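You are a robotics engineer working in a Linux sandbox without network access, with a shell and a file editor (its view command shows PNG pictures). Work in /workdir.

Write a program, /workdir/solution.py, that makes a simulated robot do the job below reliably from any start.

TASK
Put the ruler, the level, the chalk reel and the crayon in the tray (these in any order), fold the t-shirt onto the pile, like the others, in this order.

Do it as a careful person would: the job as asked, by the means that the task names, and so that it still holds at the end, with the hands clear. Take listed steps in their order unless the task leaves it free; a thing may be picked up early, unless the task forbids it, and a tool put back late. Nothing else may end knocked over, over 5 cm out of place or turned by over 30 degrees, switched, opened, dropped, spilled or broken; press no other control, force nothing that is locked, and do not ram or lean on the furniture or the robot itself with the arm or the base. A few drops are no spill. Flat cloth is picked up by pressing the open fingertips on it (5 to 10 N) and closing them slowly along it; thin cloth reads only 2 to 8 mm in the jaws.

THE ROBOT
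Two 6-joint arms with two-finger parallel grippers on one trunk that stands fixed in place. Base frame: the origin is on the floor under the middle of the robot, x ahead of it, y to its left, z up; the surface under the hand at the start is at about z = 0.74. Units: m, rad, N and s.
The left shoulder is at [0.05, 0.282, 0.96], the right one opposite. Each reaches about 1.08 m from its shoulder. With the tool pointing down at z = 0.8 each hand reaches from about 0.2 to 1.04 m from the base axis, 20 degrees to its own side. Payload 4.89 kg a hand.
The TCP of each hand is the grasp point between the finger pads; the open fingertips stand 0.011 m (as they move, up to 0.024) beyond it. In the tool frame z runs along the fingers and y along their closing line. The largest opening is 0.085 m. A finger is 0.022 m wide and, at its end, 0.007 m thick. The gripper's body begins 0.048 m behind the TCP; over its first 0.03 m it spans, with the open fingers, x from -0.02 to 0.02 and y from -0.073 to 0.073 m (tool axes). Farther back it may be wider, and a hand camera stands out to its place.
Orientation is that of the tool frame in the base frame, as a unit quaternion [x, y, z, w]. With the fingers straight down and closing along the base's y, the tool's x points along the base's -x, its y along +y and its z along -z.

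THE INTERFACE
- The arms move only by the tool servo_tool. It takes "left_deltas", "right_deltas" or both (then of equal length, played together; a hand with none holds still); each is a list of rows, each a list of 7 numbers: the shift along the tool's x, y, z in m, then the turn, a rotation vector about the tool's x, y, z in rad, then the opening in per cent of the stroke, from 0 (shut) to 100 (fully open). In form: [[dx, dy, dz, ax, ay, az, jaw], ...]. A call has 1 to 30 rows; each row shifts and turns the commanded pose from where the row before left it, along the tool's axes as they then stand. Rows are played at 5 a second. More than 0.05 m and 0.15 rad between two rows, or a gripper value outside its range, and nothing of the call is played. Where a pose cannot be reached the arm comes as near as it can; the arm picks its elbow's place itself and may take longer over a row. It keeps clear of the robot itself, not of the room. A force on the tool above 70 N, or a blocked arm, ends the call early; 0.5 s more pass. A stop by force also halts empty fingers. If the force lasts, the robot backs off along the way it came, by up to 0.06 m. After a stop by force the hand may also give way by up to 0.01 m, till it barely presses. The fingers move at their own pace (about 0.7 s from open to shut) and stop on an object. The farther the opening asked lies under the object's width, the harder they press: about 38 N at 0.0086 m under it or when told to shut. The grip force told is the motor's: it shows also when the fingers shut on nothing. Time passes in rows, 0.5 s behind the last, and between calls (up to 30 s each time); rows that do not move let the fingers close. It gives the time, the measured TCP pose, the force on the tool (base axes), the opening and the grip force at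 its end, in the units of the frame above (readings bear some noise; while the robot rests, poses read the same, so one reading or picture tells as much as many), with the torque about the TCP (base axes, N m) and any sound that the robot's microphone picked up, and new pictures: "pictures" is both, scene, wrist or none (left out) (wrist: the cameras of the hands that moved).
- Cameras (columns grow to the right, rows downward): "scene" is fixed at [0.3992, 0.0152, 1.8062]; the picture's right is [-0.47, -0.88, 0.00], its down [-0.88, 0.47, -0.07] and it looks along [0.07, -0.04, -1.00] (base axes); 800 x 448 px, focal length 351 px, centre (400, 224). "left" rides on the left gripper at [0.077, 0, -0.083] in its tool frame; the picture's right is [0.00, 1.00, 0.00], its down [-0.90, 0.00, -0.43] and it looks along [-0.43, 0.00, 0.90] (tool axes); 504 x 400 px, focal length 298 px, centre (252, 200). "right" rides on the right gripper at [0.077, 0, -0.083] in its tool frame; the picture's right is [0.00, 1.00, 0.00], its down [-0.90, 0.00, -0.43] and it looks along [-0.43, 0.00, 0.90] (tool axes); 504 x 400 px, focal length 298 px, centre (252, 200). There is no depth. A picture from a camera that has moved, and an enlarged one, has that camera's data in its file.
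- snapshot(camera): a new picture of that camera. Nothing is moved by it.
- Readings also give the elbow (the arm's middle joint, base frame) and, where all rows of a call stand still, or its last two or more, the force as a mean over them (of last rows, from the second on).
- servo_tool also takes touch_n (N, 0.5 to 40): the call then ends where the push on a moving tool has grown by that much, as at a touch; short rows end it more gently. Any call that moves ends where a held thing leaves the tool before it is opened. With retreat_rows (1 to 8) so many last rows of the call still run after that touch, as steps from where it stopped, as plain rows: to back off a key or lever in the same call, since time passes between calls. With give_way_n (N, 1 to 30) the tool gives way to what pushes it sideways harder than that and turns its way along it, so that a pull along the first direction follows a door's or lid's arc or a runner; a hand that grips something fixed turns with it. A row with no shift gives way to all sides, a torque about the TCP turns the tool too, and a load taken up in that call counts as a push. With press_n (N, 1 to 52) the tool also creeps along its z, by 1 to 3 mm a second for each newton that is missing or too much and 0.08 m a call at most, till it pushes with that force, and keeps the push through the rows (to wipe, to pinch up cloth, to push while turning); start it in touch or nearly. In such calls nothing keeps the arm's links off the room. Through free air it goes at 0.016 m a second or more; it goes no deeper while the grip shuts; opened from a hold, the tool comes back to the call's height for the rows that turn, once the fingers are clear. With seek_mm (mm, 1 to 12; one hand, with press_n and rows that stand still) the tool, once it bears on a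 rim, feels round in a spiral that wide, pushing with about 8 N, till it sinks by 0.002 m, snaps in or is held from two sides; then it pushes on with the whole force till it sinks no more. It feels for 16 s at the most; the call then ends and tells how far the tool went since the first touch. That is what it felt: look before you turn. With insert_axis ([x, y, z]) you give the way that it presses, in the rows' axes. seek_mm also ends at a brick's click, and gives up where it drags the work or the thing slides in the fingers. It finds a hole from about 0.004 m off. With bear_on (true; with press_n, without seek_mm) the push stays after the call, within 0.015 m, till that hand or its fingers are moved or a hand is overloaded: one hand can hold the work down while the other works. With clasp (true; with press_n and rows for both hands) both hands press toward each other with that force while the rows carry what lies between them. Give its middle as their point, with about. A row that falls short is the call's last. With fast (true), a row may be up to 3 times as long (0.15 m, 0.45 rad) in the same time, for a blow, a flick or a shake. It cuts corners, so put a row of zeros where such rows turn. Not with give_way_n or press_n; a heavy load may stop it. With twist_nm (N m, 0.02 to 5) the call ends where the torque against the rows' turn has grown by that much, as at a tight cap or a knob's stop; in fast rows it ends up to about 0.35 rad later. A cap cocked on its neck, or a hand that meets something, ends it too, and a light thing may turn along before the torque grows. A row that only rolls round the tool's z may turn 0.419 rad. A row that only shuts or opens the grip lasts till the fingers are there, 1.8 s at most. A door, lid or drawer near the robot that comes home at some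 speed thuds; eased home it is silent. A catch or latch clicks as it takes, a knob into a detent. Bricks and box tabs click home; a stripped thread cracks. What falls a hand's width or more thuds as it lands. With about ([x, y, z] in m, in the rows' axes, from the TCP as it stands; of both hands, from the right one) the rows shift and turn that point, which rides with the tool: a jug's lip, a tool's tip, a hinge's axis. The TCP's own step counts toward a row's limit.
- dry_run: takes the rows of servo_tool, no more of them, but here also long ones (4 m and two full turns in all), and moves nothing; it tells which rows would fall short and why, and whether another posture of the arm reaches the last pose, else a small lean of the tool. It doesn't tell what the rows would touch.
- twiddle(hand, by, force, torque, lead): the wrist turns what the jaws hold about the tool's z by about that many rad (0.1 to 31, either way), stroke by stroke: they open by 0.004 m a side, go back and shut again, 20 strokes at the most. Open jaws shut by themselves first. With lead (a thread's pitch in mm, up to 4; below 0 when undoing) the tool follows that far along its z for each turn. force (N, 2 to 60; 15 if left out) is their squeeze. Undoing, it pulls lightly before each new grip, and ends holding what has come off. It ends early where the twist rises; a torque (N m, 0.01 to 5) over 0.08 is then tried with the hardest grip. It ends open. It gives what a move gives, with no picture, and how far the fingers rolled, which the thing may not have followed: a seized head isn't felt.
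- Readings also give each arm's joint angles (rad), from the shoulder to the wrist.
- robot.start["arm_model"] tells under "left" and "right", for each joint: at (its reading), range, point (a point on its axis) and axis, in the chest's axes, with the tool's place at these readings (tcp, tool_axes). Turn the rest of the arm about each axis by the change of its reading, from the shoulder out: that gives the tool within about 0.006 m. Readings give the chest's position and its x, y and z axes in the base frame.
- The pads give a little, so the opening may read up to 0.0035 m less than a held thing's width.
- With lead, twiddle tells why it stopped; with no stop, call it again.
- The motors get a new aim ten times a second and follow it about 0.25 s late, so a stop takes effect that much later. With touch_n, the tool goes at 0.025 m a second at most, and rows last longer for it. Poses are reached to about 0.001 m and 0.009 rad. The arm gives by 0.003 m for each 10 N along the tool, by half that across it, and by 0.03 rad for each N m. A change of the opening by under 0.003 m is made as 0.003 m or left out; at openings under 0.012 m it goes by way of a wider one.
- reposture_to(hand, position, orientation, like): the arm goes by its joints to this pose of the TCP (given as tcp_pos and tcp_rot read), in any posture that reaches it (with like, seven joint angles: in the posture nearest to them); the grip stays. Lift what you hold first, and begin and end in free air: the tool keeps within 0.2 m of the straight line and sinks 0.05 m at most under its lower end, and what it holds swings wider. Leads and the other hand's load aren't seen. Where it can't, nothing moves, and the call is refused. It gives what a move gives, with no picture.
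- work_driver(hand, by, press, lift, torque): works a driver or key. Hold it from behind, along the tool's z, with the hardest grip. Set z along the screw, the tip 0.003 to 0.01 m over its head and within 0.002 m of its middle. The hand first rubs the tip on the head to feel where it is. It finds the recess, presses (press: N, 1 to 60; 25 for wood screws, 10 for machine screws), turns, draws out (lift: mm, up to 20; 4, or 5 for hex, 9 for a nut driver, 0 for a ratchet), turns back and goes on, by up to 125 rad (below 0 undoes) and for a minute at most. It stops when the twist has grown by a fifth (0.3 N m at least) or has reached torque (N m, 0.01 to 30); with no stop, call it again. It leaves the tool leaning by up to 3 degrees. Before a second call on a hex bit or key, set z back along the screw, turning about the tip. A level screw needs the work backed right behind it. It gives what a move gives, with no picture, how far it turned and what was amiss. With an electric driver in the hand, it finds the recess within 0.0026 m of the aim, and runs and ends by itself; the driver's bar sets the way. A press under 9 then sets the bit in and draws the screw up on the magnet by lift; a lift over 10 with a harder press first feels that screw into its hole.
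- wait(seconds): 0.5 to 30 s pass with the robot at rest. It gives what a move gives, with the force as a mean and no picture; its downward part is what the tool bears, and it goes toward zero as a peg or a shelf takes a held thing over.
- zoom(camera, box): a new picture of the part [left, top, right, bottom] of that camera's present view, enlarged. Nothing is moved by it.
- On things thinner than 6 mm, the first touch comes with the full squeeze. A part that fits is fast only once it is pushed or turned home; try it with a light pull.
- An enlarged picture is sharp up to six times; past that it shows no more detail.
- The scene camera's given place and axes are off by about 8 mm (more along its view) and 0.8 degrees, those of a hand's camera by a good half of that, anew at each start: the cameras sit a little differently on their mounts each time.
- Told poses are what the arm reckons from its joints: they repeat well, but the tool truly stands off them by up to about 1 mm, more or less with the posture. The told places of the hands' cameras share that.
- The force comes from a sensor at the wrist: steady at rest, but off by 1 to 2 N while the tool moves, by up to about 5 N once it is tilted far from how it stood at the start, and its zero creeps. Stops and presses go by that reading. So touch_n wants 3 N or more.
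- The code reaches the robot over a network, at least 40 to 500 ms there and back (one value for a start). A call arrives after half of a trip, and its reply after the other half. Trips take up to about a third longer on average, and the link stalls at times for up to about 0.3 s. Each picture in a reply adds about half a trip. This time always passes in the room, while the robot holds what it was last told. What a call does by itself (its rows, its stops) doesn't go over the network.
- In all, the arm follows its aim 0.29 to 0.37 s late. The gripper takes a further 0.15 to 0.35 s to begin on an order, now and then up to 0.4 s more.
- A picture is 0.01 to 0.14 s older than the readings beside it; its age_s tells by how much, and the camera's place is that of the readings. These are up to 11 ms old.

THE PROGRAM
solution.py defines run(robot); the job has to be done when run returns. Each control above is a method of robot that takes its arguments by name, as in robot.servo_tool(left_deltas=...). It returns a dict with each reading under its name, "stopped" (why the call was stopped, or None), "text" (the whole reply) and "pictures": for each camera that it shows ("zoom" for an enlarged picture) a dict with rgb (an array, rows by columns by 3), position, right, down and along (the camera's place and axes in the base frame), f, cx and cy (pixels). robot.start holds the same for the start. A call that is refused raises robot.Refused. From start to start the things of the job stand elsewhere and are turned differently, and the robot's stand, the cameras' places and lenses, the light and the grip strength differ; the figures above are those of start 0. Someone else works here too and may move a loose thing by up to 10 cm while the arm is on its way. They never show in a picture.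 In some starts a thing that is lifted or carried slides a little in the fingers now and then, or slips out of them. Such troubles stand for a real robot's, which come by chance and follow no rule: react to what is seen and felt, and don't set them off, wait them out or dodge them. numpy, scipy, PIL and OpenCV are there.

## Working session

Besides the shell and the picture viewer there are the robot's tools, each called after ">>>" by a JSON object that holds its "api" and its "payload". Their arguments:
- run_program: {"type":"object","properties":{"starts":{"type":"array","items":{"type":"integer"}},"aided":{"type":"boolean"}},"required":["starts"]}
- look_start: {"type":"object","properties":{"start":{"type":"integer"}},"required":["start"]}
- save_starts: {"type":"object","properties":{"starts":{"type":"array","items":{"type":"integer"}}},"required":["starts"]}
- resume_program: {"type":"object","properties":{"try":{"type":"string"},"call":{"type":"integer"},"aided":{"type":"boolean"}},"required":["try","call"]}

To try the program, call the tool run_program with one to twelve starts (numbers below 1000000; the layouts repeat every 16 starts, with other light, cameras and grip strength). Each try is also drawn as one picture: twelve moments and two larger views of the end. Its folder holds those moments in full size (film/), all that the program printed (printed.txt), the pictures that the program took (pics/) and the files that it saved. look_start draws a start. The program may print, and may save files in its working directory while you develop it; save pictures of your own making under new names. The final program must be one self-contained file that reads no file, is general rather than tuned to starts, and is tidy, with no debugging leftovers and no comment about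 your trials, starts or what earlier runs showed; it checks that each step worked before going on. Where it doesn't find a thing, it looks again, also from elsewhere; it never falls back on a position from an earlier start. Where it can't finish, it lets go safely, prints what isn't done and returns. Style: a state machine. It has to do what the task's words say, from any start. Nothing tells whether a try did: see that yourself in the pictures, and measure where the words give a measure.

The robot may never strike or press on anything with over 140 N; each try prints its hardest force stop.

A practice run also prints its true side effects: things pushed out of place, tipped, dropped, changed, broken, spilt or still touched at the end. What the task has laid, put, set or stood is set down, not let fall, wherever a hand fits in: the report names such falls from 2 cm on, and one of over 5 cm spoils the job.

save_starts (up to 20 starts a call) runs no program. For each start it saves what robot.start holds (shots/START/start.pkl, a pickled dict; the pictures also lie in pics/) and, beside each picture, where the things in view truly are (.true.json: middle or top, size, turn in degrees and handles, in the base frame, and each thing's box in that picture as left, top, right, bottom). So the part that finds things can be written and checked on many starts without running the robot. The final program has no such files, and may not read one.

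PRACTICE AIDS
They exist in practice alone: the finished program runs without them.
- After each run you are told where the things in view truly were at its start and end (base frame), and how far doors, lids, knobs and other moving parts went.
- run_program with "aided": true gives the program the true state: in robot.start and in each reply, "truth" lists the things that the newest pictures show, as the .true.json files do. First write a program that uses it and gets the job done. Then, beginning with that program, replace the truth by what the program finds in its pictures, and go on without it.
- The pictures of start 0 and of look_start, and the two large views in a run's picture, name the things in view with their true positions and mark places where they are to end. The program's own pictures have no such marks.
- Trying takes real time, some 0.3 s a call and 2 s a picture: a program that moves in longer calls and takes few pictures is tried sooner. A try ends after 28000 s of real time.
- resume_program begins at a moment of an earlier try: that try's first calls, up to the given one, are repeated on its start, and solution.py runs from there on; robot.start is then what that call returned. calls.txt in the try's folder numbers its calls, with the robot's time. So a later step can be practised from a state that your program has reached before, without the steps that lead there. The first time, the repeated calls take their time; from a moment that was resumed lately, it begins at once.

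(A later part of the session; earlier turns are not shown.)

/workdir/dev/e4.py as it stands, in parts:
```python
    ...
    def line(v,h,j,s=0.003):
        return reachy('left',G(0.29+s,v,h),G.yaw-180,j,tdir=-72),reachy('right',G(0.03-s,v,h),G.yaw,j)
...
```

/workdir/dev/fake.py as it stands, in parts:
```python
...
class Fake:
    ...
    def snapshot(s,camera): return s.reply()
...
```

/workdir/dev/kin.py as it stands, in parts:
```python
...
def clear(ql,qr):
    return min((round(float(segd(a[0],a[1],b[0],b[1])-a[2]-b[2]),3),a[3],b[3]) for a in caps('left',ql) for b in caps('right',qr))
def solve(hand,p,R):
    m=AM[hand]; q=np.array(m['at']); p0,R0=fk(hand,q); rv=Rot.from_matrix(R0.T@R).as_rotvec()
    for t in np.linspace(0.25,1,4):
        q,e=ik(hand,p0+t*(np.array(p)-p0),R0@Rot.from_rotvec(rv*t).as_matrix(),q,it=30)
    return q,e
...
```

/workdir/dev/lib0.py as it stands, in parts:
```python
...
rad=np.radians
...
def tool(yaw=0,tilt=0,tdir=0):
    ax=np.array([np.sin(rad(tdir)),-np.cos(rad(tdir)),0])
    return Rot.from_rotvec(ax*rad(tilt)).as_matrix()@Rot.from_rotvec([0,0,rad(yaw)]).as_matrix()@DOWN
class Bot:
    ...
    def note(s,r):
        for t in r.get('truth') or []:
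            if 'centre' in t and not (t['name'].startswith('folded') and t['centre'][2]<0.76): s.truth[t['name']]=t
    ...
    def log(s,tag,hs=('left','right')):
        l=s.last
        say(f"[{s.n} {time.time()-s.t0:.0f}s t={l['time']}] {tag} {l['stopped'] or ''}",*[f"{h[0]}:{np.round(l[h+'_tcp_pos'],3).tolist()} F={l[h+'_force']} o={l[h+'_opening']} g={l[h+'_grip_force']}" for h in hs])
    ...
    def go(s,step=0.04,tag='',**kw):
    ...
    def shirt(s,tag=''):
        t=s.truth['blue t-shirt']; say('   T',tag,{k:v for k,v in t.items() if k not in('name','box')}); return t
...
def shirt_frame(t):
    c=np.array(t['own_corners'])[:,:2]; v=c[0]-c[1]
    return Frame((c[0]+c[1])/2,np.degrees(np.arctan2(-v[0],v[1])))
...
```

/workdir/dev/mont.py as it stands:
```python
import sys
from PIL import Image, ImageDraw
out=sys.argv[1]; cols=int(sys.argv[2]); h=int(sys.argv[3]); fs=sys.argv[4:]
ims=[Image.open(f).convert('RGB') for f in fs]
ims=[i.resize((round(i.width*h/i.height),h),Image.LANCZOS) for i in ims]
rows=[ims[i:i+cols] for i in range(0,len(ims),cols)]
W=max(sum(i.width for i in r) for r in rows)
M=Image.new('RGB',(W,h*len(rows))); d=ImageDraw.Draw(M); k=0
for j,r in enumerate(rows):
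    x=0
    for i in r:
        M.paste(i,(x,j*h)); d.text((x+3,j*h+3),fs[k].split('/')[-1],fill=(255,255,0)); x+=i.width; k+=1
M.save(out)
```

```bash
cd /workdir; cat > dev/col.py <<'E'
import json,pickle,numpy as np,cv2,sys
sys.path.insert(0,'dev')
from rect import project
out={}
for s in range(16):
    st=pickle.load(open(f'shots/{s}/start.pkl','rb'))
    for c in('scene','left','right'):
        p=st['pictures'][c]; im=cv2.GaussianBlur(p['rgb'],(3,3),0); hsv=cv2.cvtColor(im.astype(np.float32)/255,cv2.COLOR_RGB2HSV)
        for t in json.load(open(f'shots/{s}/pics/000_{c}.true.json'))['things']:
            if 'box' not in t: continue
            l,tp,r,b=t['box']; P=hsv[max(tp,0):b,max(l,0):r].reshape(-1,3)
            if c!='scene' and len(P)>200 and t['name'] in('ruler','level','chalk reel','crayon'): out.setdefault(t['name'],[]).append((s,c,t['box']))
    T={}
    for c in('scene','left','right'):
        for t in json.load(open(f'shots/{s}/pics/000_{c}.true.json'))['things']:
            if 'centre' in t: T[t['name']]=t
    print(s,[(k[:3],round(float(np.hypot(T[k]['centre'][0]-0.06,T[k]['centre'][1]-0.42)),2)) for k in('ruler','level','chalk reel','crayon') if k in T])
print(out)
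E
python3 dev/col.py; python3 dev/mont.py v/m.png 6 230 shots/*/pics/000_left.png shots/[0-7]/pics/000_right.png
```

```text
0 [('rul', 0.5), ('lev', 0.49), ('cha', 0.51), ('cra', 0.61)]
1 [('rul', 0.3), ('lev', 0.33), ('cha', 0.41), ('cra', 0.47)]
2 [('rul', 0.33), ('lev', 0.43), ('cha', 0.5), ('cra', 0.32)]
3 [('rul', 0.32), ('lev', 0.31), ('cha', 0.38), ('cra', 0.42)]
4 [('rul', 0.39), ('lev', 0.45), ('cha', 0.51), ('cra', 0.35)]
5 [('rul', 0.31), ('lev', 0.38), ('cha', 0.33), ('cra', 0.4)]
6 [('rul', 0.3), ('lev', 0.31), ('cha', 0.41), ('cra', 0.43)]
7 [('rul', 0.27), ('lev', 0.38), ('cha', 0.32), ('cra', 0.4)]
8 [('rul', 0.38), ('lev', 0.4), ('cha', 0.39), ('cra', 0.49)]
9 [('rul', 0.34), ('lev', 0.29), ('cha', 0.42), ('cra', 0.5)]
10 [('rul', 0.29), ('lev', 0.29), ('cha', 0.38), ('cra', 0.5)]
11 [('rul', 0.36), ('lev', 0.41), ('cha', 0.46), ('cra', 0.58)]
12 [('rul', 0.26), ('lev', 0.31), ('cha', 0.33), ('cra', 0.36)]
13 [('rul', 0.4), ('lev', 0.43), ('cha', 0.51), ('cra', 0.55)]
14 [('rul', 0.4), ('lev', 0.4), ('cha', 0.49), ('cra', 0.58)]
15 [('rul', 0.31), ('lev', 0.34), ('cha', 0.42), ('cra', 0.51)]
{'ruler': [(0, 'left', [265, 71, 344, 167]), (7, 'left', [194, 0, 221, 46]), (8, 'left', [230, 0, 257, 54]), (13, 'left', [174, 0, 235, 57]), (14, 'left', [261, 0, 325, 81])], 'level': [(0, 'left', [169, 24, 208, 121]), (4, 'left', [0, 0, 37, 13]), (4, 'right', [476, 0, 504, 63]), (5, 'left', [220, 0, 289, 63]), (7, 'left', [295, 34, 345, 141]), (8, 'left', [82, 0, 122, 27]), (12, 'left', [96, 4, 212, 50]), (13, 'left', [106, 0, 139, 13])], 'chalk reel': [(0, 'left', [28, 0, 93, 41]), (0, 'right', [423, 0, 484, 61]), (4, 'right', [406, 0, 468, 71]), (6, 'left', [0, 0, 40, 13]), (7, 'left', [29, 0, 97, 21]), (12, 'left', [0, 0, 68, 60]), (13, 'left', [25, 0, 85, 45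])], 'crayon': [(0, 'left', [0, 7, 43, 116]), (0, 'right', [370, 32, 403, 126]), (7, 'left', [0, 0, 40, 91]), (7, 'right', [455, 0, 479, 13]), (8, 'right', [378, 0, 411, 37])]}
```

View /workdir/v/m.png

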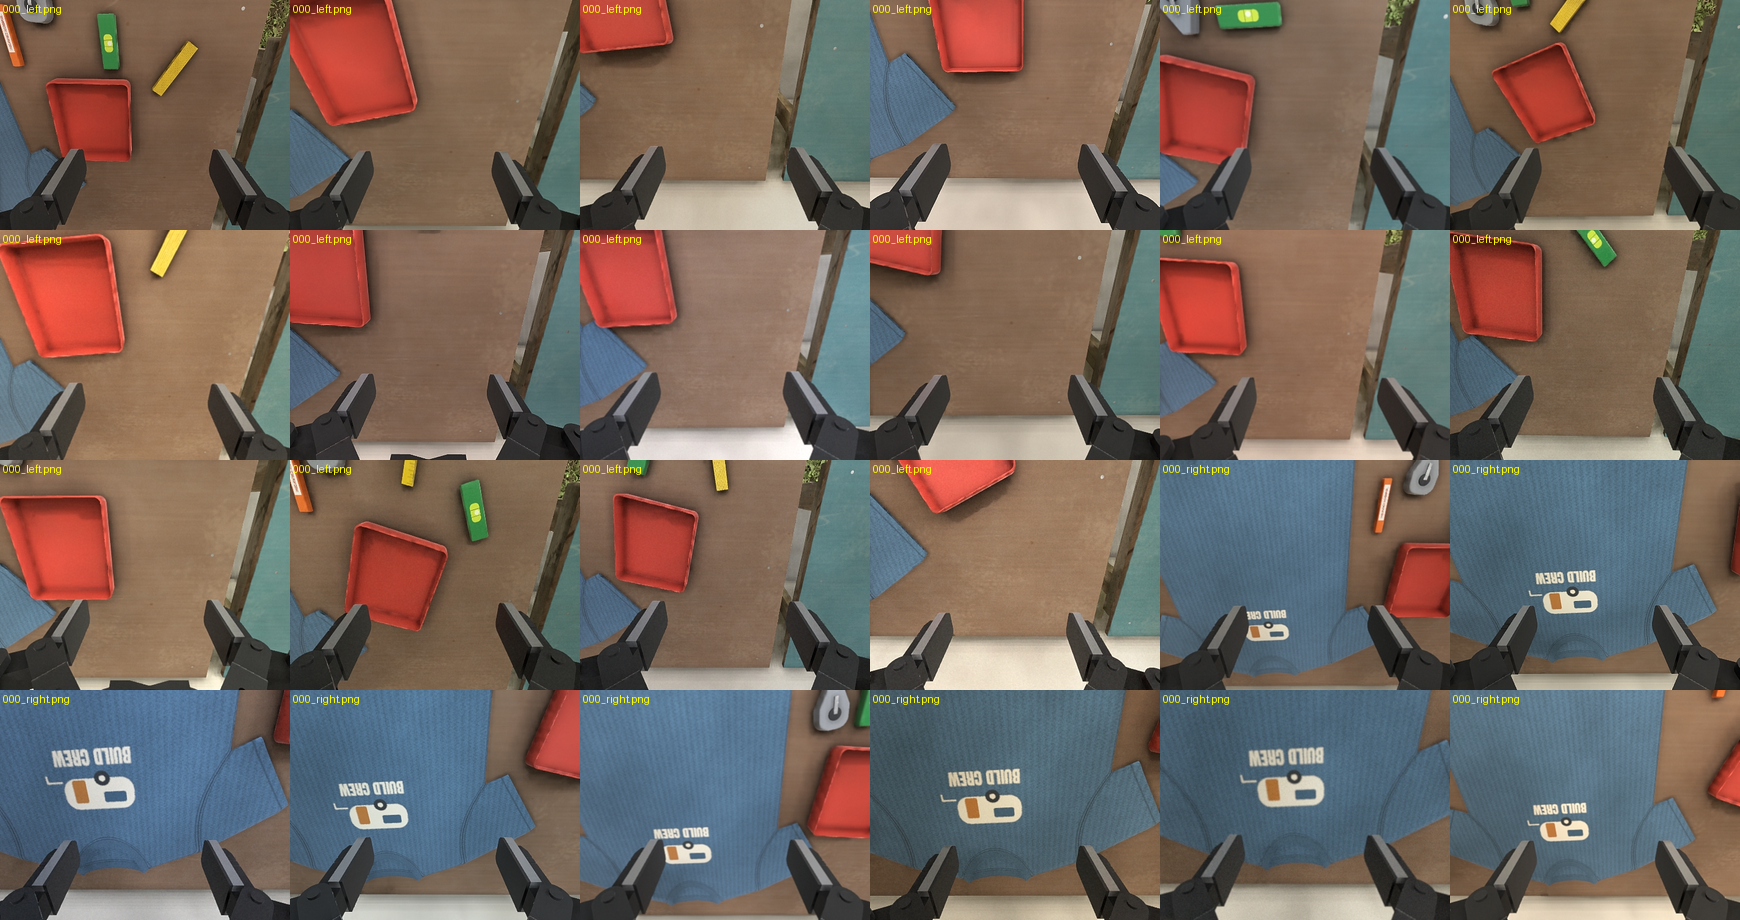

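```bash
cd /workdir; cat > dev/col2.py <<'E'
import json,pickle,numpy as np,cv2,sys
W=900; canvas=np.zeros((W,W,3),np.uint8); tabs=[]
for s in range(16):
    st=pickle.load(open(f'shots/{s}/start.pkl','rb'))
    for c in('left','right','scene'):
        rgb=st['pictures'][c]['rgb']; im=cv2.GaussianBlur(rgb.astype(np.float32),(0,0),1.0)+4
        a=np.log(im[...,0]/im[...,1]); b=np.log(im[...,2]/im[...,1])
        m=(a>0.12)&(a<0.45)&(b>-0.4)&(b<0.05)&(im[...,1]>45)
        if m.sum()<3000: continue
        t=np.median(im[m],0); tabs.append((s,c,*np.round([np.log(t[0]/t[1]),np.log(t[2]/t[1]),t[1]],2).tolist()))
        a-=np.log(t[0]/t[1]); b-=np.log(t[2]/t[1])
        g=cv2.morphologyEx(a+b*1.3,cv2.MORPH_GRADIENT,np.ones((3,3)))<0.08
        if c=='scene':
            k=np.zeros_like(g)
            for th in json.load(open(f'shots/{s}/pics/000_{c}.true.json'))['things']:
                if th['name'] in('ruler','level','chalk reel','crayon'): l,tp,r,bt=th['box']; k[tp:bt,l:r]=1
            g&=k
        else: g[235:]=0
        x=np.clip((a[g]+1.5)/3*W,0,W-1).astype(int); y=np.clip((1.0-b[g])/3*W,0,W-1).astype(int)
        canvas[y,x]=rgb[g]
for v in np.arange(-1.5,1.6,0.5):
    x=int((v+1.5)/3*W); cv2.line(canvas,(x,0),(x,W),(90,90,90)); cv2.putText(canvas,f'{v:.1f}',(x,12),0,0.4,(255,255,255))
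for v in np.arange(-2,1.1,0.5):
    y=int((1-v)/3*W); cv2.line(canvas,(0,y),(W,y),(90,90,90)); cv2.putText(canvas,f'{v:.1f}',(0,y-2),0,0.4,(255,255,255))
cv2.imwrite('v/m.png',canvas[...,::-1]); T=np.array([t[2:] for t in tabs]); print(T.min(0),T.max(0),T.mean(0))
E
python3 dev/col2.py
```

```text
[ 0.17       -0.30000001 76.47000122] [  0.28  -0.14 127.25] [  0.22270833  -0.22458333 102.0577081 ]
```

View /workdir/v/m.png

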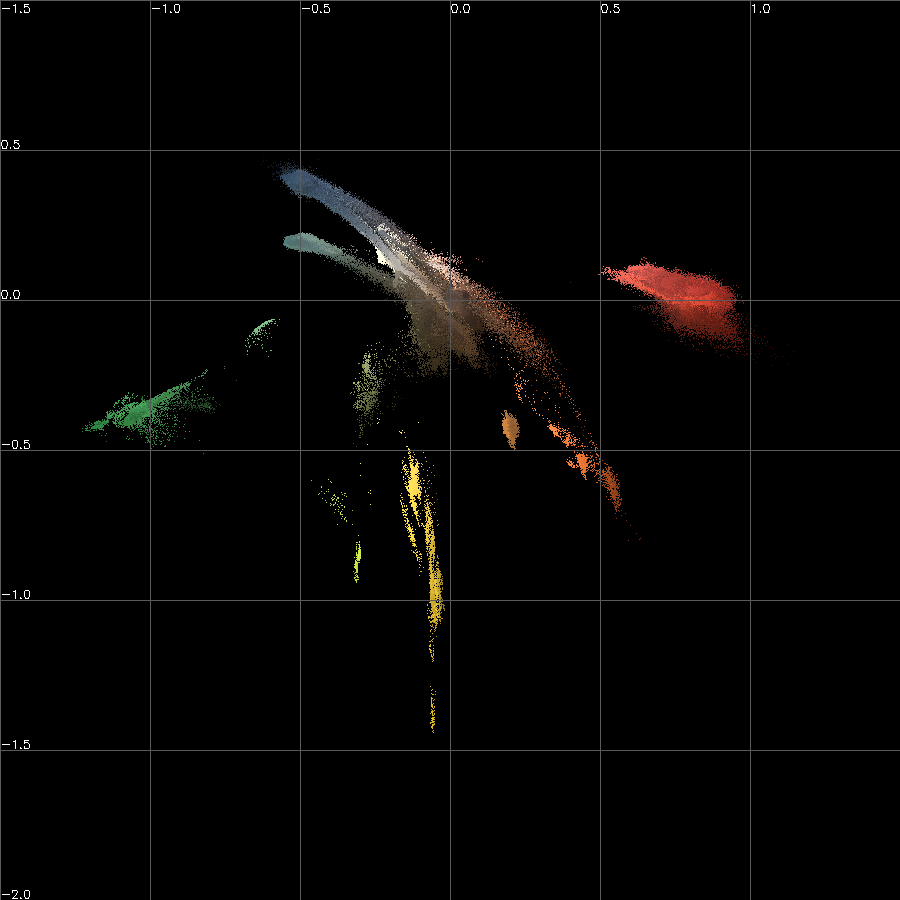

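```bash
cd /workdir; cat > dev/e6.py <<'E'
CAM=np.array([0.077,0,-0.083])
def over(xy,h,yaw=0,t=10):
    R=tool(yaw,t,yaw+180); return (np.r_[xy,0.74+h]-R@CAM,R,100)
def run(robot):
    b=Bot(robot); F=shirt_frame(b.shirt()); D=[]
    def snap(c,tag):
        p=b.r.snapshot(camera=c); b.note(p); D.append((tag,c,p['pictures'][c],p['truth']))
    b.go(left=over([0.36,0.18],0.5),right=over([0.45,-0.75],0.58)); snap('left','s1'); snap('right','pile0')
    b.go(left=over([0.58,0.18],0.5)); snap('left','s2')
    t=b.truth['tray']['centre'][:2]
    for y in(-90,0,85):
        b.go(left=over(t,0.36,y))
        if y: snap('left','tray%d'%y)
    b.go(left=over(t,0.36,0))
    for n in('ruler','level','chalk reel','crayon'):
        t=b.truth[n]; yaw=(t['yaw']+135)%180-135; c=np.array(t['centre'][:2]); u=np.array([np.cos(rad(yaw)),np.sin(rad(yaw))])
        b.go(left=(np.r_[c+0.02*u,0.764+0.14],tool(yaw),100)); snap('left',n)
    b.go(left=([0.45,0.4,1.05],tool(-60),100),right=over([0.40,-0.3],0.58)); snap('right','hem')
    b.go(right=over([0.72,-0.3],0.52,0,0)); snap('right','chest')
    pc=F.o+[0.176,-0.4255]
    b.go(right=over(pc,0.52,-90)); snap('right','pile-90'); b.go(right=over(pc,0.52,0)); b.go(right=over(pc,0.52,85)); snap('right','pile85')
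    pickle.dump(D,open('data.pkl','wb'))
E
cat dev/lib0.py dev/e6.py > solution.py; for s in 0 6 7 11; do STARTNO=$s python3 dev/fake.py $s; done
python3 - <<'E'
import sys; sys.path.insert(0,'dev')
from kin import *
for z in (0.76,0.8,0.85):
  for t in (0,10,20):
    for r in np.arange(0.4,0.1,-0.01):
        q,e=solve('right',[0.06+r,-0.42,z],T(0,t,180))
        if e>1e-3 or q[3]>2.75: print(z,t,round(r+0.01,2)); break
E
```

```text
start 0
 time 41 calls 15
start 6
 time 43 calls 15
start 7
 time 42 calls 15
start 11
 time 45 calls 15
0.76 0 0.29
0.76 10 0.25
0.76 20 0.2
0.8 0 0.28
0.8 10 0.23
0.8 20 0.18
0.85 0 0.24
0.85 10 0.18
0.85 20 0.14
```

>>> {"api": "run_program", "payload": {"starts": [0,1,6,7,11,12], "aided": true}}

```text
start 0: the program ran to its end; ended at 58 s after 28 calls; force stops 0; side effects: none; picture: runs/008_start0/film.png
truly, at the start (base frame, m): ruler middle [0.542, 0.306, 0.748], turned -35.0 degrees; tray top [0.662, 0.126, 0.744], turned 89.0 degrees; level middle [0.49, 0.175, 0.749], turned 1.0 degrees; chalk reel middle [0.414, 0.048, 0.755], turned -6.0 degrees; crayon middle [0.479, -0.02, 0.748], turned 0.0 degrees; blue t-shirt middle [0.735, -0.319, 0.742], its own corners (two of the hem, then the upper outer ends) [[0.355, -0.09, 0.742], [0.381, -0.587, 0.742], [0.936, -0.671, 0.741], [0.898, 0.052, 0.742]], the middle of its top edge [1.048, -0.303, 0.742], 100% lying open; tray middle [0.662, 0.126, 0.76], turned -91.0 degrees
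truly, at the end (base frame, m): ruler middle [0.542, 0.306, 0.748], turned -35.0 degrees; tray top [0.662, 0.126, 0.744], turned 89.0 degrees; level middle [0.49, 0.175, 0.749], turned 1.0 degrees; chalk reel middle [0.414, 0.048, 0.755], turned -6.0 degrees; crayon middle [0.479, -0.02, 0.748], turned 0.0 degrees; blue t-shirt middle [0.735, -0.319, 0.742], its own corners (two of the hem, then the upper outer ends) [[0.355, -0.09, 0.742], [0.381, -0.587, 0.742], [0.936, -0.671, 0.741], [0.898, 0.052, 0.742]], the middle of its top edge [1.048, -0.303, 0.742], 100% lying open; folded blue t-shirt middle [0.544, -0.764, 0.769], turned -89.0 degrees; folded blue t-shirt middle [0.561, -0.759, 0.749], turned -91.0 degrees

start 1: the program ran to its end; ended at 50 s after 28 calls; force stops 0; side effects: none; picture: runs/008_start1/film.png
truly, at the start (base frame, m): ruler middle [0.349, 0.325, 0.748], turned -99.0 degrees; tray top [0.554, 0.23, 0.744], turned 102.0 degrees; level middle [0.335, 0.23, 0.749], turned 3.0 degrees; chalk reel middle [0.373, 0.162, 0.755], turned 5.0 degrees; crayon middle [0.342, 0.042, 0.748], turned 4.0 degrees; blue t-shirt middle [0.635, -0.219, 0.742], its own corners (two of the hem, then the upper outer ends) [[0.255, 0.01, 0.742], [0.281, -0.487, 0.742], [0.836, -0.571, 0.741], [0.798, 0.152, 0.742]], the middle of its top edge [0.948, -0.203, 0.742], 100% lying open; tray middle [0.554, 0.23, 0.76], turned -78.0 degrees
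truly, at the end (base frame, m): ruler middle [0.349, 0.325, 0.748], turned -99.0 degrees; tray top [0.554, 0.23, 0.744], turned 102.0 degrees; level middle [0.335, 0.23, 0.749], turned 3.0 degrees; chalk reel middle [0.373, 0.162, 0.755], turned 5.0 degrees; crayon middle [0.342, 0.042, 0.748], turned 4.0 degrees; blue t-shirt middle [0.635, -0.219, 0.742], its own corners (two of the hem, then the upper outer ends) [[0.255, 0.01, 0.742], [0.281, -0.487, 0.742], [0.836, -0.571, 0.741], [0.798, 0.152, 0.742]], the middle of its top edge [0.948, -0.203, 0.742], 100% lying open; tray middle [0.554, 0.23, 0.76], turned -78.0 degrees; folded blue t-shirt middle [0.444, -0.664, 0.769], turned -89.0 degrees; folded blue t-shirt middle [0.461, -0.659, 0.749], turned -91.0 degrees

start 6: the program ran to its end; ended at 57 s after 28 calls; force stops 0; side effects: none; picture: runs/008_start6/film.png
truly, at the start (base frame, m): ruler middle [0.309, 0.245, 0.748], turned 177.0 degrees; tray top [0.567, 0.231, 0.744], turned 91.0 degrees; level middle [0.362, 0.354, 0.749], turned 104.0 degrees; chalk reel middle [0.383, 0.164, 0.755], turned -20.0 degrees; crayon middle [0.275, 0.047, 0.748], turned -6.0 degrees; blue t-shirt middle [0.585, -0.219, 0.742], its own corners (two of the hem, then the upper outer ends) [[0.205, 0.01, 0.742], [0.231, -0.487, 0.742], [0.786, -0.571, 0.741], [0.748, 0.152, 0.742]], the middle of its top edge [0.898, -0.203, 0.742], 100% lying open; tray middle [0.567, 0.231, 0.76], turned -89.0 degrees
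truly, at the end (base frame, m): ruler middle [0.309, 0.245, 0.748], turned 177.0 degrees; tray top [0.567, 0.231, 0.744], turned 91.0 degrees; level middle [0.362, 0.354, 0.749], turned 104.0 degrees; chalk reel middle [0.383, 0.164, 0.755], turned -20.0 degrees; crayon middle [0.275, 0.047, 0.748], turned -6.0 degrees; blue t-shirt middle [0.585, -0.219, 0.742], its own corners (two of the hem, then the upper outer ends) [[0.205, 0.01, 0.742], [0.231, -0.487, 0.742], [0.786, -0.571, 0.741], [0.748, 0.152, 0.742]], the middle of its top edge [0.898, -0.203, 0.742], 100% lying open; tray middle [0.567, 0.231, 0.76], turned -89.0 degrees; folded blue t-shirt middle [0.394, -0.664, 0.769], turned -89.0 degrees; folded blue t-shirt middle [0.411, -0.659, 0.749], turned -91.0 degrees

start 7: the program ran to its end; ended at 41 s after 28 calls; force stops 0; side effects: none; picture: runs/008_start7/film.png
truly, at the start (base frame, m): ruler middle [0.328, 0.375, 0.752], turned -14.0 degrees; tray top [0.564, 0.32, 0.744], turned 71.0 degrees; level middle [0.431, 0.478, 0.749], turned 16.0 degrees; chalk reel middle [0.324, 0.232, 0.755], turned 7.0 degrees; crayon middle [0.372, 0.174, 0.748], turned -1.0 degrees; blue t-shirt middle [0.635, -0.169, 0.742], its own corners (two of the hem, then the upper outer ends) [[0.255, 0.06, 0.742], [0.281, -0.437, 0.742], [0.836, -0.521, 0.741], [0.798, 0.202, 0.742]], the middle of its top edge [0.948, -0.153, 0.742], 100% lying open; tray middle [0.564, 0.32, 0.76], turned -109.0 degrees
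truly, at the end (base frame, m): ruler middle [0.328, 0.375, 0.752], turned -14.0 degrees; tray top [0.564, 0.32, 0.744], turned 71.0 degrees; level middle [0.431, 0.478, 0.749], turned 16.0 degrees; chalk reel middle [0.324, 0.232, 0.755], turned 7.0 degrees; crayon middle [0.372, 0.174, 0.748], turned -1.0 degrees; blue t-shirt middle [0.635, -0.169, 0.742], its own corners (two of the hem, then the upper outer ends) [[0.255, 0.06, 0.742], [0.281, -0.437, 0.742], [0.836, -0.521, 0.741], [0.798, 0.202, 0.742]], the middle of its top edge [0.948, -0.153, 0.742], 100% lying open; tray middle [0.564, 0.32, 0.76], turned -109.0 degrees; folded blue t-shirt middle [0.444, -0.614, 0.769], turned -89.0 degrees; folded blue t-shirt middle [0.461, -0.609, 0.749], turned -91.0 degrees

start 11: the program ran to its end; ended at 44 s after 28 calls; force stops 0; side effects: none; picture: runs/008_start11/film.png
truly, at the start (base frame, m): ruler middle [0.383, 0.271, 0.748], turned -114.0 degrees; tray top [0.532, 0.102, 0.744], turned 91.0 degrees; level middle [0.29, 0.077, 0.749], turned 10.0 degrees; chalk reel middle [0.248, 0.0, 0.755], turned -7.0 degrees; crayon middle [0.318, -0.094, 0.748], turned -15.0 degrees; blue t-shirt middle [0.585, -0.369, 0.742], its own corners (two of the hem, then the upper outer ends) [[0.205, -0.14, 0.742], [0.232, -0.637, 0.742], [0.786, -0.721, 0.741], [0.748, 0.002, 0.742]], the middle of its top edge [0.898, -0.352, 0.742], 100% lying open; tray middle [0.532, 0.102, 0.76], turned -89.0 degrees
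truly, at the end (base frame, m): ruler middle [0.383, 0.271, 0.748], turned -114.0 degrees; tray top [0.532, 0.102, 0.744], turned 91.0 degrees; level middle [0.29, 0.077, 0.749], turned 10.0 degrees; chalk reel middle [0.248, 0.0, 0.755], turned -7.0 degrees; crayon middle [0.318, -0.094, 0.748], turned -15.0 degrees; blue t-shirt middle [0.585, -0.369, 0.742], its own corners (two of the hem, then the upper outer ends) [[0.205, -0.14, 0.742], [0.232, -0.637, 0.742], [0.786, -0.721, 0.741], [0.748, 0.002, 0.742]], the middle of its top edge [0.898, -0.352, 0.742], 100% lying open; folded blue t-shirt middle [0.394, -0.814, 0.769], turned -89.0 degrees; folded blue t-shirt middle [0.411, -0.809, 0.749], turned -91.0 degrees; tray middle [0.532, 0.102, 0.76], turned -89.0 degrees

start 12: the program ran to its end; ended at 53 s after 28 calls; force stops 0; side effects: none; picture: runs/008_start12/film.png
truly, at the start (base frame, m): ruler middle [0.265, 0.253, 0.748], turned 83.0 degrees; tray top [0.535, 0.246, 0.744], turned 76.0 degrees; level middle [0.36, 0.356, 0.749], turned 93.0 degrees; chalk reel middle [0.346, 0.25, 0.755], turned -171.0 degrees; crayon middle [0.306, 0.151, 0.748], turned -13.0 degrees; blue t-shirt middle [0.585, -0.219, 0.742], its own corners (two of the hem, then the upper outer ends) [[0.205, 0.01, 0.742], [0.231, -0.487, 0.742], [0.786, -0.571, 0.741], [0.748, 0.152, 0.742]], the middle of its top edge [0.898, -0.203, 0.742], 100% lying open; tray middle [0.535, 0.246, 0.76], turned -104.0 degrees
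truly, at the end (base frame, m): ruler middle [0.265, 0.253, 0.748], turned 83.0 degrees; tray top [0.535, 0.246, 0.744], turned 76.0 degrees; level middle [0.36, 0.356, 0.749], turned 93.0 degrees; chalk reel middle [0.346, 0.25, 0.755], turned -171.0 degrees; crayon middle [0.306, 0.151, 0.748], turned -13.0 degrees; blue t-shirt middle [0.585, -0.219, 0.742], its own corners (two of the hem, then the upper outer ends) [[0.205, 0.01, 0.742], [0.231, -0.487, 0.742], [0.786, -0.571, 0.741], [0.748, 0.152, 0.742]], the middle of its top edge [0.898, -0.203, 0.742], 100% lying open; tray middle [0.535, 0.246, 0.76], turned -104.0 degrees; folded blue t-shirt middle [0.394, -0.664, 0.769], turned -89.0 degrees; folded blue t-shirt middle [0.411, -0.659, 0.749], turned -91.0 degrees
```

```bash
cd /workdir; python3 dev/mont.py v/m.png 5 270 runs/008_start12/pics/0[0-9][1-9]*.png runs/008_start12/pics/0[1-9]0*.png runs/008_start11/pics/00[1-9]*.png runs/008_start7/pics/00[1-5]*.png; ls runs/008_start12/pics/*.png | wc -l
```

```text
16Traceback (most recent call last):
  File "/workdir/dev/mont.py", line 4, in <module>
    ims=[Image.open(f).convert('RGB') for f in fs]
         ~~~~~~~~~~^^^
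    fp = builtins.open(filename, "rb")
FileNotFoundError: [Errno 2] No such file or directory: 'runs/008_start12/pics/0[1-9]0*.png'
```

View /workdir/v/m.png

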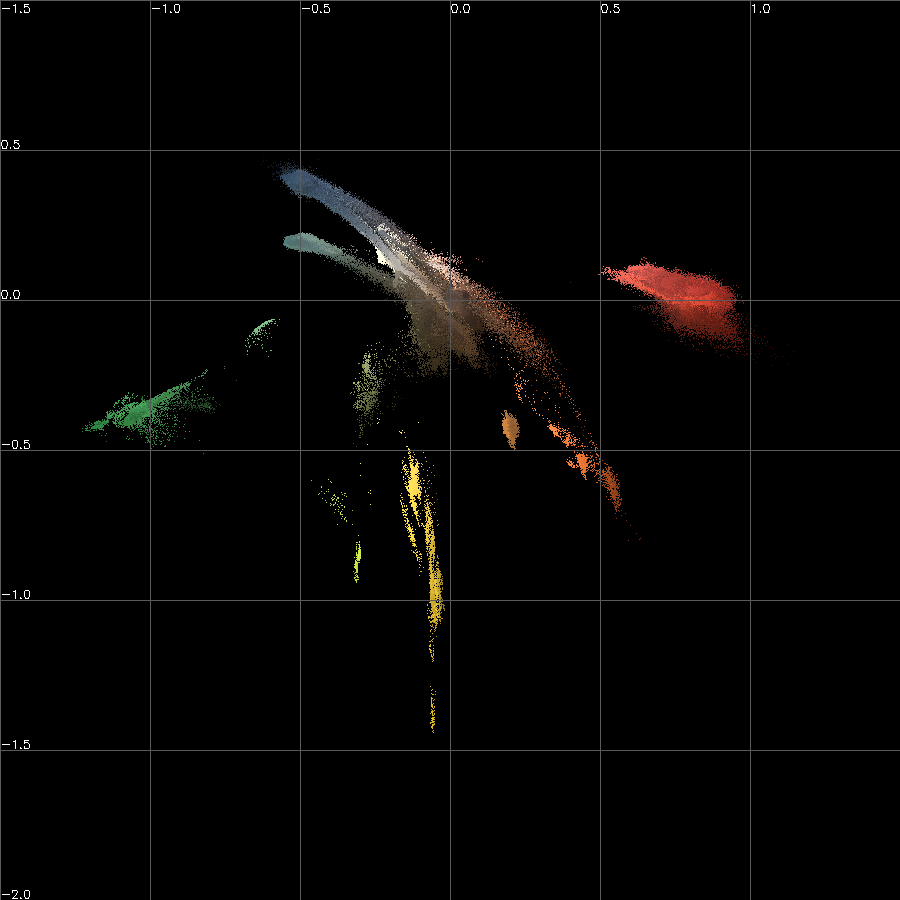

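```bash
cd /workdir; python3 dev/mont.py v/m2.png 5 270 $(ls runs/008_start12/pics/*.png | tail -13) $(ls runs/008_start11/pics/*.png | tail -13 | head -2)
```

```text
(no output)
```

View /workdir/v/m2.png

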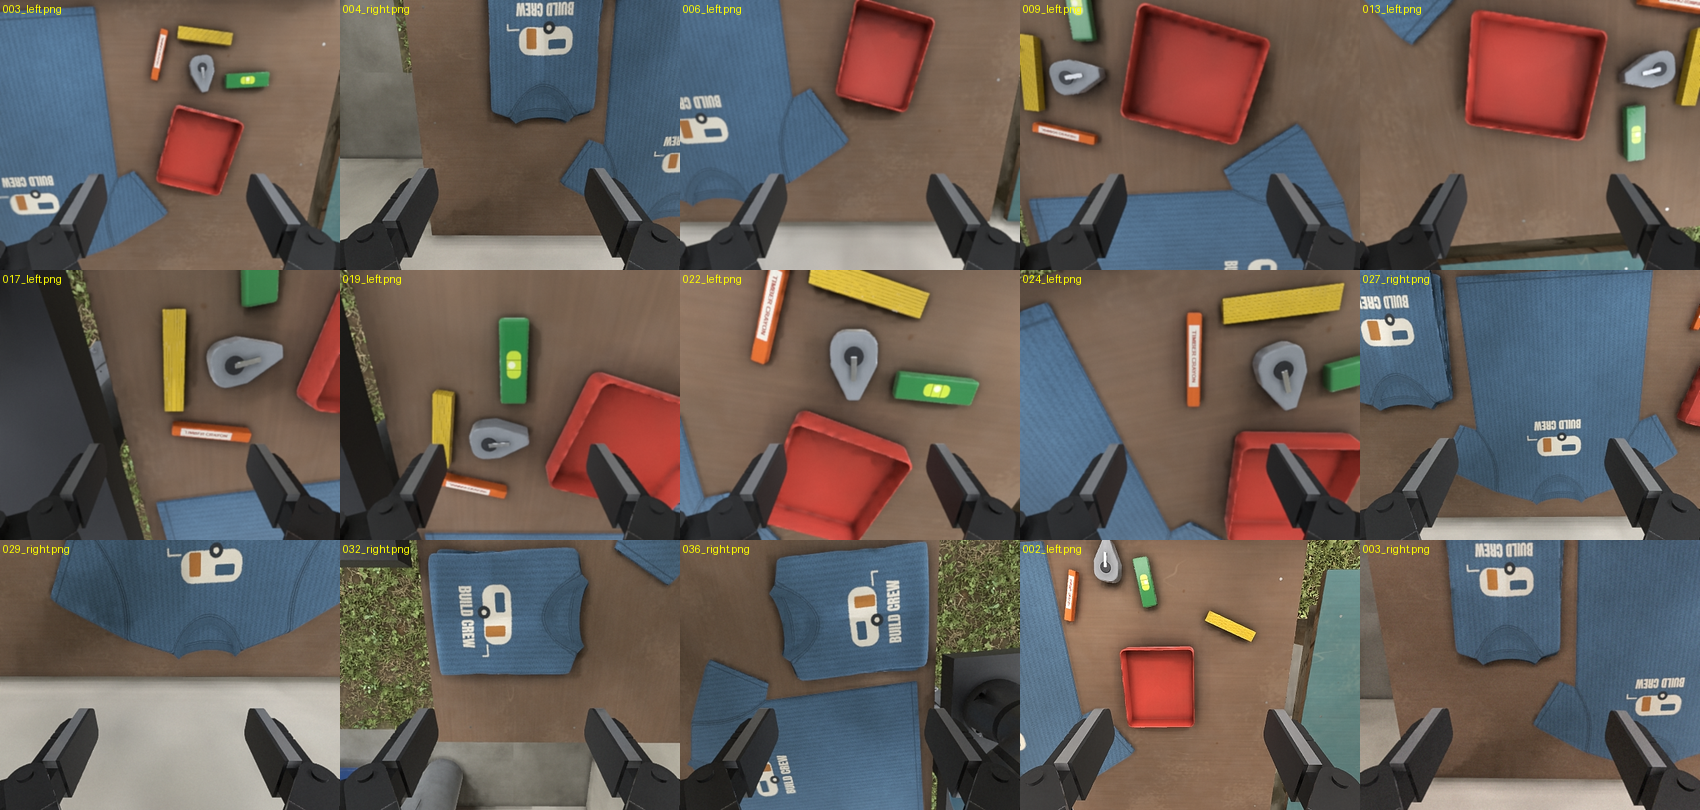

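```bash
mkdir -p /workdir/src; cd /workdir; cat > src/a_base.py <<'E'
"""Put the four tools in the tray, then fold the t-shirt and lay it on the pile.

Lengths are in metres and angles in degrees.  Heights called `h` are those of the
fingertips over the table.
"""
from collections import namedtuple

import cv2
import numpy as np
from scipy.spatial.transform import Rotation

LEFT, RIGHT = "left", "right"
TABLE_Z = 0.74
ARM_AXIS = {LEFT: np.array([0.06, 0.42]), RIGHT: np.array([0.06, -0.42])}
CAMERA_ON_TOOL = np.array([0.077, 0.0, -0.083])
STROKE = 0.085

Kind = namedtuple("Kind", "colour length width height")
TOOLS = {
    "chalk reel": Kind("grey", 0.080, 0.052, 0.030),
    "level": Kind("green", 0.100, 0.032, 0.018),
    "ruler": Kind("yellow", 0.120, 0.022, 0.020),
    "crayon": Kind("orange", 0.110, 0.016, 0.016),
}
TRAY = Kind("red", 0.200, 0.170, 0.040)


class Trouble(Exception):
    """A step could not be done."""


# ---------------------------------------------------------------- geometry

def unit(angle):
    return np.array([np.cos(np.radians(angle)), np.sin(np.radians(angle))])


def heading(vector):
    return float(np.degrees(np.arctan2(vector[1], vector[0])))


def nearest_turn(angle, to, period=180):
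    """The angle, changed by whole periods, that lies nearest to another."""
    return to + (angle - to + period / 2) % period - period / 2


class Frame:
    """Axes u and v on the table, v to the left of u."""

    def __init__(self, origin, yaw):
        self.origin, self.yaw = np.array(origin, float), float(yaw)
        self.axes = np.array([unit(yaw), unit(yaw + 90)])

    def __call__(self, u, v):
        return self.origin + np.stack(np.broadcast_arrays(u, v), -1) @ self.axes

    def local(self, points):
        return (np.asarray(points) - self.origin) @ self.axes.T

    def moved(self, u, v, turn=0.0):
        return Frame(self(u, v), self.yaw + turn)


class Box(Frame):
    """A rectangle about its middle, with its length along u."""

    def __init__(self, origin, yaw, length, width):
        super().__init__(origin, yaw)
        self.length, self.width = length, width

    @classmethod
    def around(cls, points):
        middle, (a, b), yaw = cv2.minAreaRect(np.float32(points) * 1000)
        return cls(np.divide(middle, 1000), nearest_turn(yaw + 90 * (b > a), 0),
                   max(a, b) / 1000, min(a, b) / 1000)

    def corners(self):
        return self(np.array([1, 1, -1, -1]) * self.length / 2, np.array([1, -1, -1, 1]) * self.width / 2)

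    def holds(self, points, margin=0.0):
        return bool((np.abs(self.local(points)) <= [self.length / 2 + margin, self.width / 2 + margin]).all())


E
cat > src/b_see.py <<'E'
# ------------------------------------------------------------------ vision

def disc(size):
    return cv2.getStructuringElement(cv2.MORPH_ELLIPSE, (int(size) | 1, int(size) | 1))


def opened(mask, size):
    return cv2.morphologyEx(mask.astype(np.uint8), cv2.MORPH_OPEN, disc(size))


def closed(mask, size):
    return cv2.morphologyEx(mask.astype(np.uint8), cv2.MORPH_CLOSE, disc(size))


def blobs(mask, least=12):
    """The connected parts of a mask with their holes filled, largest first."""
    outlines, _ = cv2.findContours(mask.astype(np.uint8), cv2.RETR_EXTERNAL, cv2.CHAIN_APPROX_NONE)
    for outline in sorted(outlines, key=cv2.contourArea, reverse=True):
        if cv2.contourArea(outline) >= least:
            yield cv2.drawContours(np.zeros(mask.shape, np.uint8), [outline], -1, 1, -1)


class View:
    """A wrist picture, its pixels sorted by their colour relative to the table's."""

    # name: (range of hue angle, range of distance from the table's colour)
    COLOURS = {
        "red": ((-24, 25), (0.36, 9)),
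        "orange": ((-70, -33), (0.36, 9)),
        "yellow": ((-107, -82), (0.36, 9)),
        "green": ((168, 250), (0.36, 9)),
        "grey": ((112, 160), (0.18, 0.52)),
        "blue": ((122, 155), (0.46, 9)),
        "table": ((-180, 180), (0, 0.16)),
    }

    def __init__(self, picture, table_tint=None, offset=(0.0, 0.0, 0.0)):
        self.axes = np.array([picture["right"], picture["down"], picture["along"]], float)
        self.position = np.asarray(picture["position"]) + offset
        self.focal, self.centre = picture["f"], np.array([picture["cx"], picture["cy"]]) - 0.5
        rgb = cv2.GaussianBlur(picture["rgb"].astype(np.float32), (0, 0), 0.8) + 4
        tint = np.log(rgb[..., ::2] / rgb[..., 1:2])
        self.light = rgb[..., 1]
        brown = (abs(tint - [0.24, -0.21]) < [0.13, 0.17]).all(-1) & (self.light > 45)
        if brown.mean() > 0.1 or table_tint is None:
            table_tint = np.median(tint[brown], 0) if brown.any() else np.array([0.22, -0.22])
        self.table_tint = table_tint
        self.tint = tint - table_tint
        self.clear = ~self.fingers()

    def fingers(self):
        """The pixels that the open fingers may hide."""
        rows, columns = self.light.shape
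        mask = np.zeros((rows, columns), np.uint8)
        finger = np.array([[0, 0.72], [0.19, 0.55], [0.36, 0.55], [0.36, 0.76], [0.29, 0.93], [0.5, 0.93], [0.5, 1], [0, 1]])
        for side in (finger, [1, 0] + finger * [-1, 1]):
            cv2.fillPoly(mask, [np.int32(side * [columns, rows])], 1)
        neutral = np.linalg.norm(self.tint - [-0.22, 0.22], axis=-1) < 0.19
        return cv2.dilate((neutral | (self.light < 25)) & mask, disc(9)).astype(bool)

    def mask(self, colour):
        (first, last), (near, far) = self.COLOURS[colour]
        angle = (np.degrees(np.arctan2(self.tint[..., 1], self.tint[..., 0])) - first) % 360
        distance = np.linalg.norm(self.tint, axis=-1)
        return ((angle <= last - first) & (near <= distance) & (distance < far) & self.clear).astype(np.uint8)

    def on_plane(self, pixels, h):
        rays = np.c_[(pixels - self.centre) / self.focal, np.ones(len(pixels))] @ self.axes
        return self.position[:2] + rays[:, :2] * ((TABLE_Z + h - self.position[2]) / rays[:, 2:])

    def sample(self, mask, points, h):
        """The mask's value (0 to 1) at points on a level plane."""
        rays = np.dstack([points, np.full(points.shape[:2], TABLE_Z + h)]) - self.position
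        seen = rays @ self.axes.T
        pixels = np.float32(self.centre + self.focal * seen[..., :2] / np.maximum(seen[..., 2:], 1e-3))
        return cv2.remap(np.float32(mask), pixels[..., 0], pixels[..., 1], cv2.INTER_LINEAR)

    def find(self, kind):
        """The box of the thing of this kind, if the picture shows all of it."""
        per_metre = self.focal / (self.position[2] - TABLE_Z)
        mask = self.mask(kind.colour)
        if kind.colour == "orange":
            label = self.mask("grey") & (self.light > 1.25 * np.median(self.light))
            mask = closed(mask | (label & ~cv2.dilate(opened(self.mask("grey"), 0.025 * per_metre), disc(5))), 5)
        mask = opened(closed(mask, 3), min(0.4 * kind.width, 0.02) * per_metre * (kind.colour != "red") + 2)
        ground = self.mask("table") | self.mask("red")
        best, least = None, 1.0
        for blob in blobs(mask):
            if (blob & self.mask(kind.colour)).sum() < 0.15 * blob.sum():
                continue
            rim = cv2.dilate(blob, disc(5)).astype(bool)
            if rim[0].any() or rim[-1].any() or rim[:, 0].any() or rim[:, -1].any() or not self.clear[rim].all():
                continue
            around = cv2.dilate(blob, disc(0.02 * per_metre + 7)).astype(bool) & ~rim
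            pixels = np.argwhere(blob)[:, ::-1]
            points = self.on_plane(pixels, kind.height * (1.0 if kind.colour == "red" else 0.6))
            box = Box.around(points)
            if kind.colour == "grey":
                box = along_spread(points)
            misfit = max(abs(box.length - kind.length) / 0.03, abs(box.width - kind.width) / 0.025)
            if misfit < least and ground[around].mean() > 0.4:
                best, least = box, misfit
        return best


def along_spread(points):
    """The box of a rounded shape, along the way that it spreads most."""
    frame = Frame(points.mean(0), nearest_turn(heading(np.linalg.eigh(np.cov(points.T))[1][:, 1]), 0))
    return Box(frame.origin, frame.yaw, *np.ptp(frame.local(points), axis=0))


E
cat > dev/t_see.py <<'E'
import pickle,sys,glob,numpy as np,cv2
exec(open('src/a_base.py').read()+open('src/b_see.py').read())
ims=[]
for d in sorted(glob.glob('runs/008_*')):
    D=pickle.load(open(d+'/data.pkl','rb')); T={}
    for tag,c,p,tr in D:
        for t in tr:
            if 'centre' in t: T[t['name']]=t
    print(d)
    for tag,c,p,tr in D:
        if c!='left' or tag=='s2': continue
        v=View(p); s=''
        for n,k in {**TOOLS,'tray':TRAY}.items():
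            if tag not in('s1',n) and not(n=='tray' and tag.startswith('tray')): continue
            b=v.find(k); t=T[n]
            if b is None: s+=f' {n[:3]}:--'; continue
            e=Frame(t['centre'][:2],t['yaw']).local(b.origin)
            s+=f" {n[:3]}:{np.round(e*1000).astype(int).tolist()} {nearest_turn(b.yaw-t['yaw']-(90 if n=='tray' else 0),0):.0f}d {b.length*1000:.0f}x{b.width*1000:.0f}"
        print('  ',tag,s)
        if tag in('s1','crayon','chalk reel'):
            o=p['rgb']//3
            for cn,col in dict(red=(255,0,0),orange=(255,140,0),yellow=(255,255,0),green=(0,255,0),grey=(200,200,200),blue=(0,0,255)).items(): o[v.mask(cn)>0]=col
            o[~v.clear]=(120,0,120); ims.append(cv2.resize(o,(315,250),interpolation=cv2.INTER_AREA))
cv2.imwrite('v/m.png',np.vstack([np.hstack(ims[i:i+6]) for i in range(0,18,6)])[...,::-1])
E
python3 dev/t_see.py
```

```text
runs/008_start0
   s1  cha:[5, 5] -4d 84x58 lev:[4, 3] -1d 104x35 rul:[0, 5] -0d 127x35 cra:[3, 6] -2d 113x23 tra:[-4, -5] -0d 217x174
   tray-90  tra:[1, 3] 0d 203x172
   tray85  tra:[-2, -3] 0d 204x172
   ruler  rul:[2, 3] 0d 125x28
   level  lev:--
   chalk reel  cha:[5, 3] 0d 84x54
   crayon  cra:[3, 4] -0d 113x19
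runs/008_start1
   s1  cha:[9, -1] -0d 82x55 lev:[5, -1] -0d 103x35 rul:[0, 6] -0d 126x30 cra:[5, 1] -0d 112x22 tra:--
   tray-90  tra:[5, -1] -0d 200x171
   tray85  tra:[-4, 3] -1d 200x170
   ruler  rul:[5, 0] -0d 124x27
   level  lev:--
   chalk reel  cha:[9, -1] -0d 83x54
   crayon  cra:[5, -1] 0d 112x19
runs/008_start11
   s1  cha:-- lev:[-8, 5] -0d 105x36 rul:[-2, -9] 0d 127x30 cra:[-8, 3] 1d 112x23 tra:[-3, -9] -1d 205x172
   tray-90  tra:[-7, 2] 0d 205x174
   tray85  tra:[5, -2] -0d 205x174
   ruler  rul:[-6, 0] 1d 125x27
   level  lev:--
   chalk reel  cha:[-2, 2] 0d 85x55
   crayon  cra:[-5, 2] 0d 115x19
runs/008_start12
   s1  cha:[1, -4] 2d 83x56 lev:[5, -4] -1d 104x37 rul:[5, -3] 0d 125x32 cra:-- tra:[-3, 0] -0d 206x174
   tray-90  tra:[2, 6] -0d 201x171
   tray85  tra:[-2, -4] -0d 201x170
   ruler  rul:[-3, -4] 1d 124x28
   level  lev:--
   chalk reel  cha:[4, -4] -0d 84x54
   crayon  cra:--
runs/008_start6
   s1  cha:[5, 0] 0d 81x54 lev:[-4, -1] 1d 103x36 rul:[-3, 0] -0d 123x30 cra:[2, 4] -0d 112x20 tra:[2, -4] -1d 206x171
   tray-90  tra:[1, 1] -1d 196x167
   tray85  tra:[-1, 1] -1d 196x166
   ruler  rul:[0, -1] -0d 120x27
   level  lev:--
   chalk reel  cha:[3, 0] -1d 81x52
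   crayon  cra:[0, 1] 0d 110x18
runs/008_start7
   s1  cha:[1, -2] 0d 82x54 lev:[-4, 0] 1d 106x41 rul:[0, -3] 1d 119x29 cra:-- tra:--
   tray-90  tra:--
   tray85  tra:--
   ruler  rul:[0, -2] 1d 129x20
   level  lev:--
   chalk reel  cha:[0, -2] 0d 84x55
   crayon  cra:[-2, -2] 1d 113x19
```

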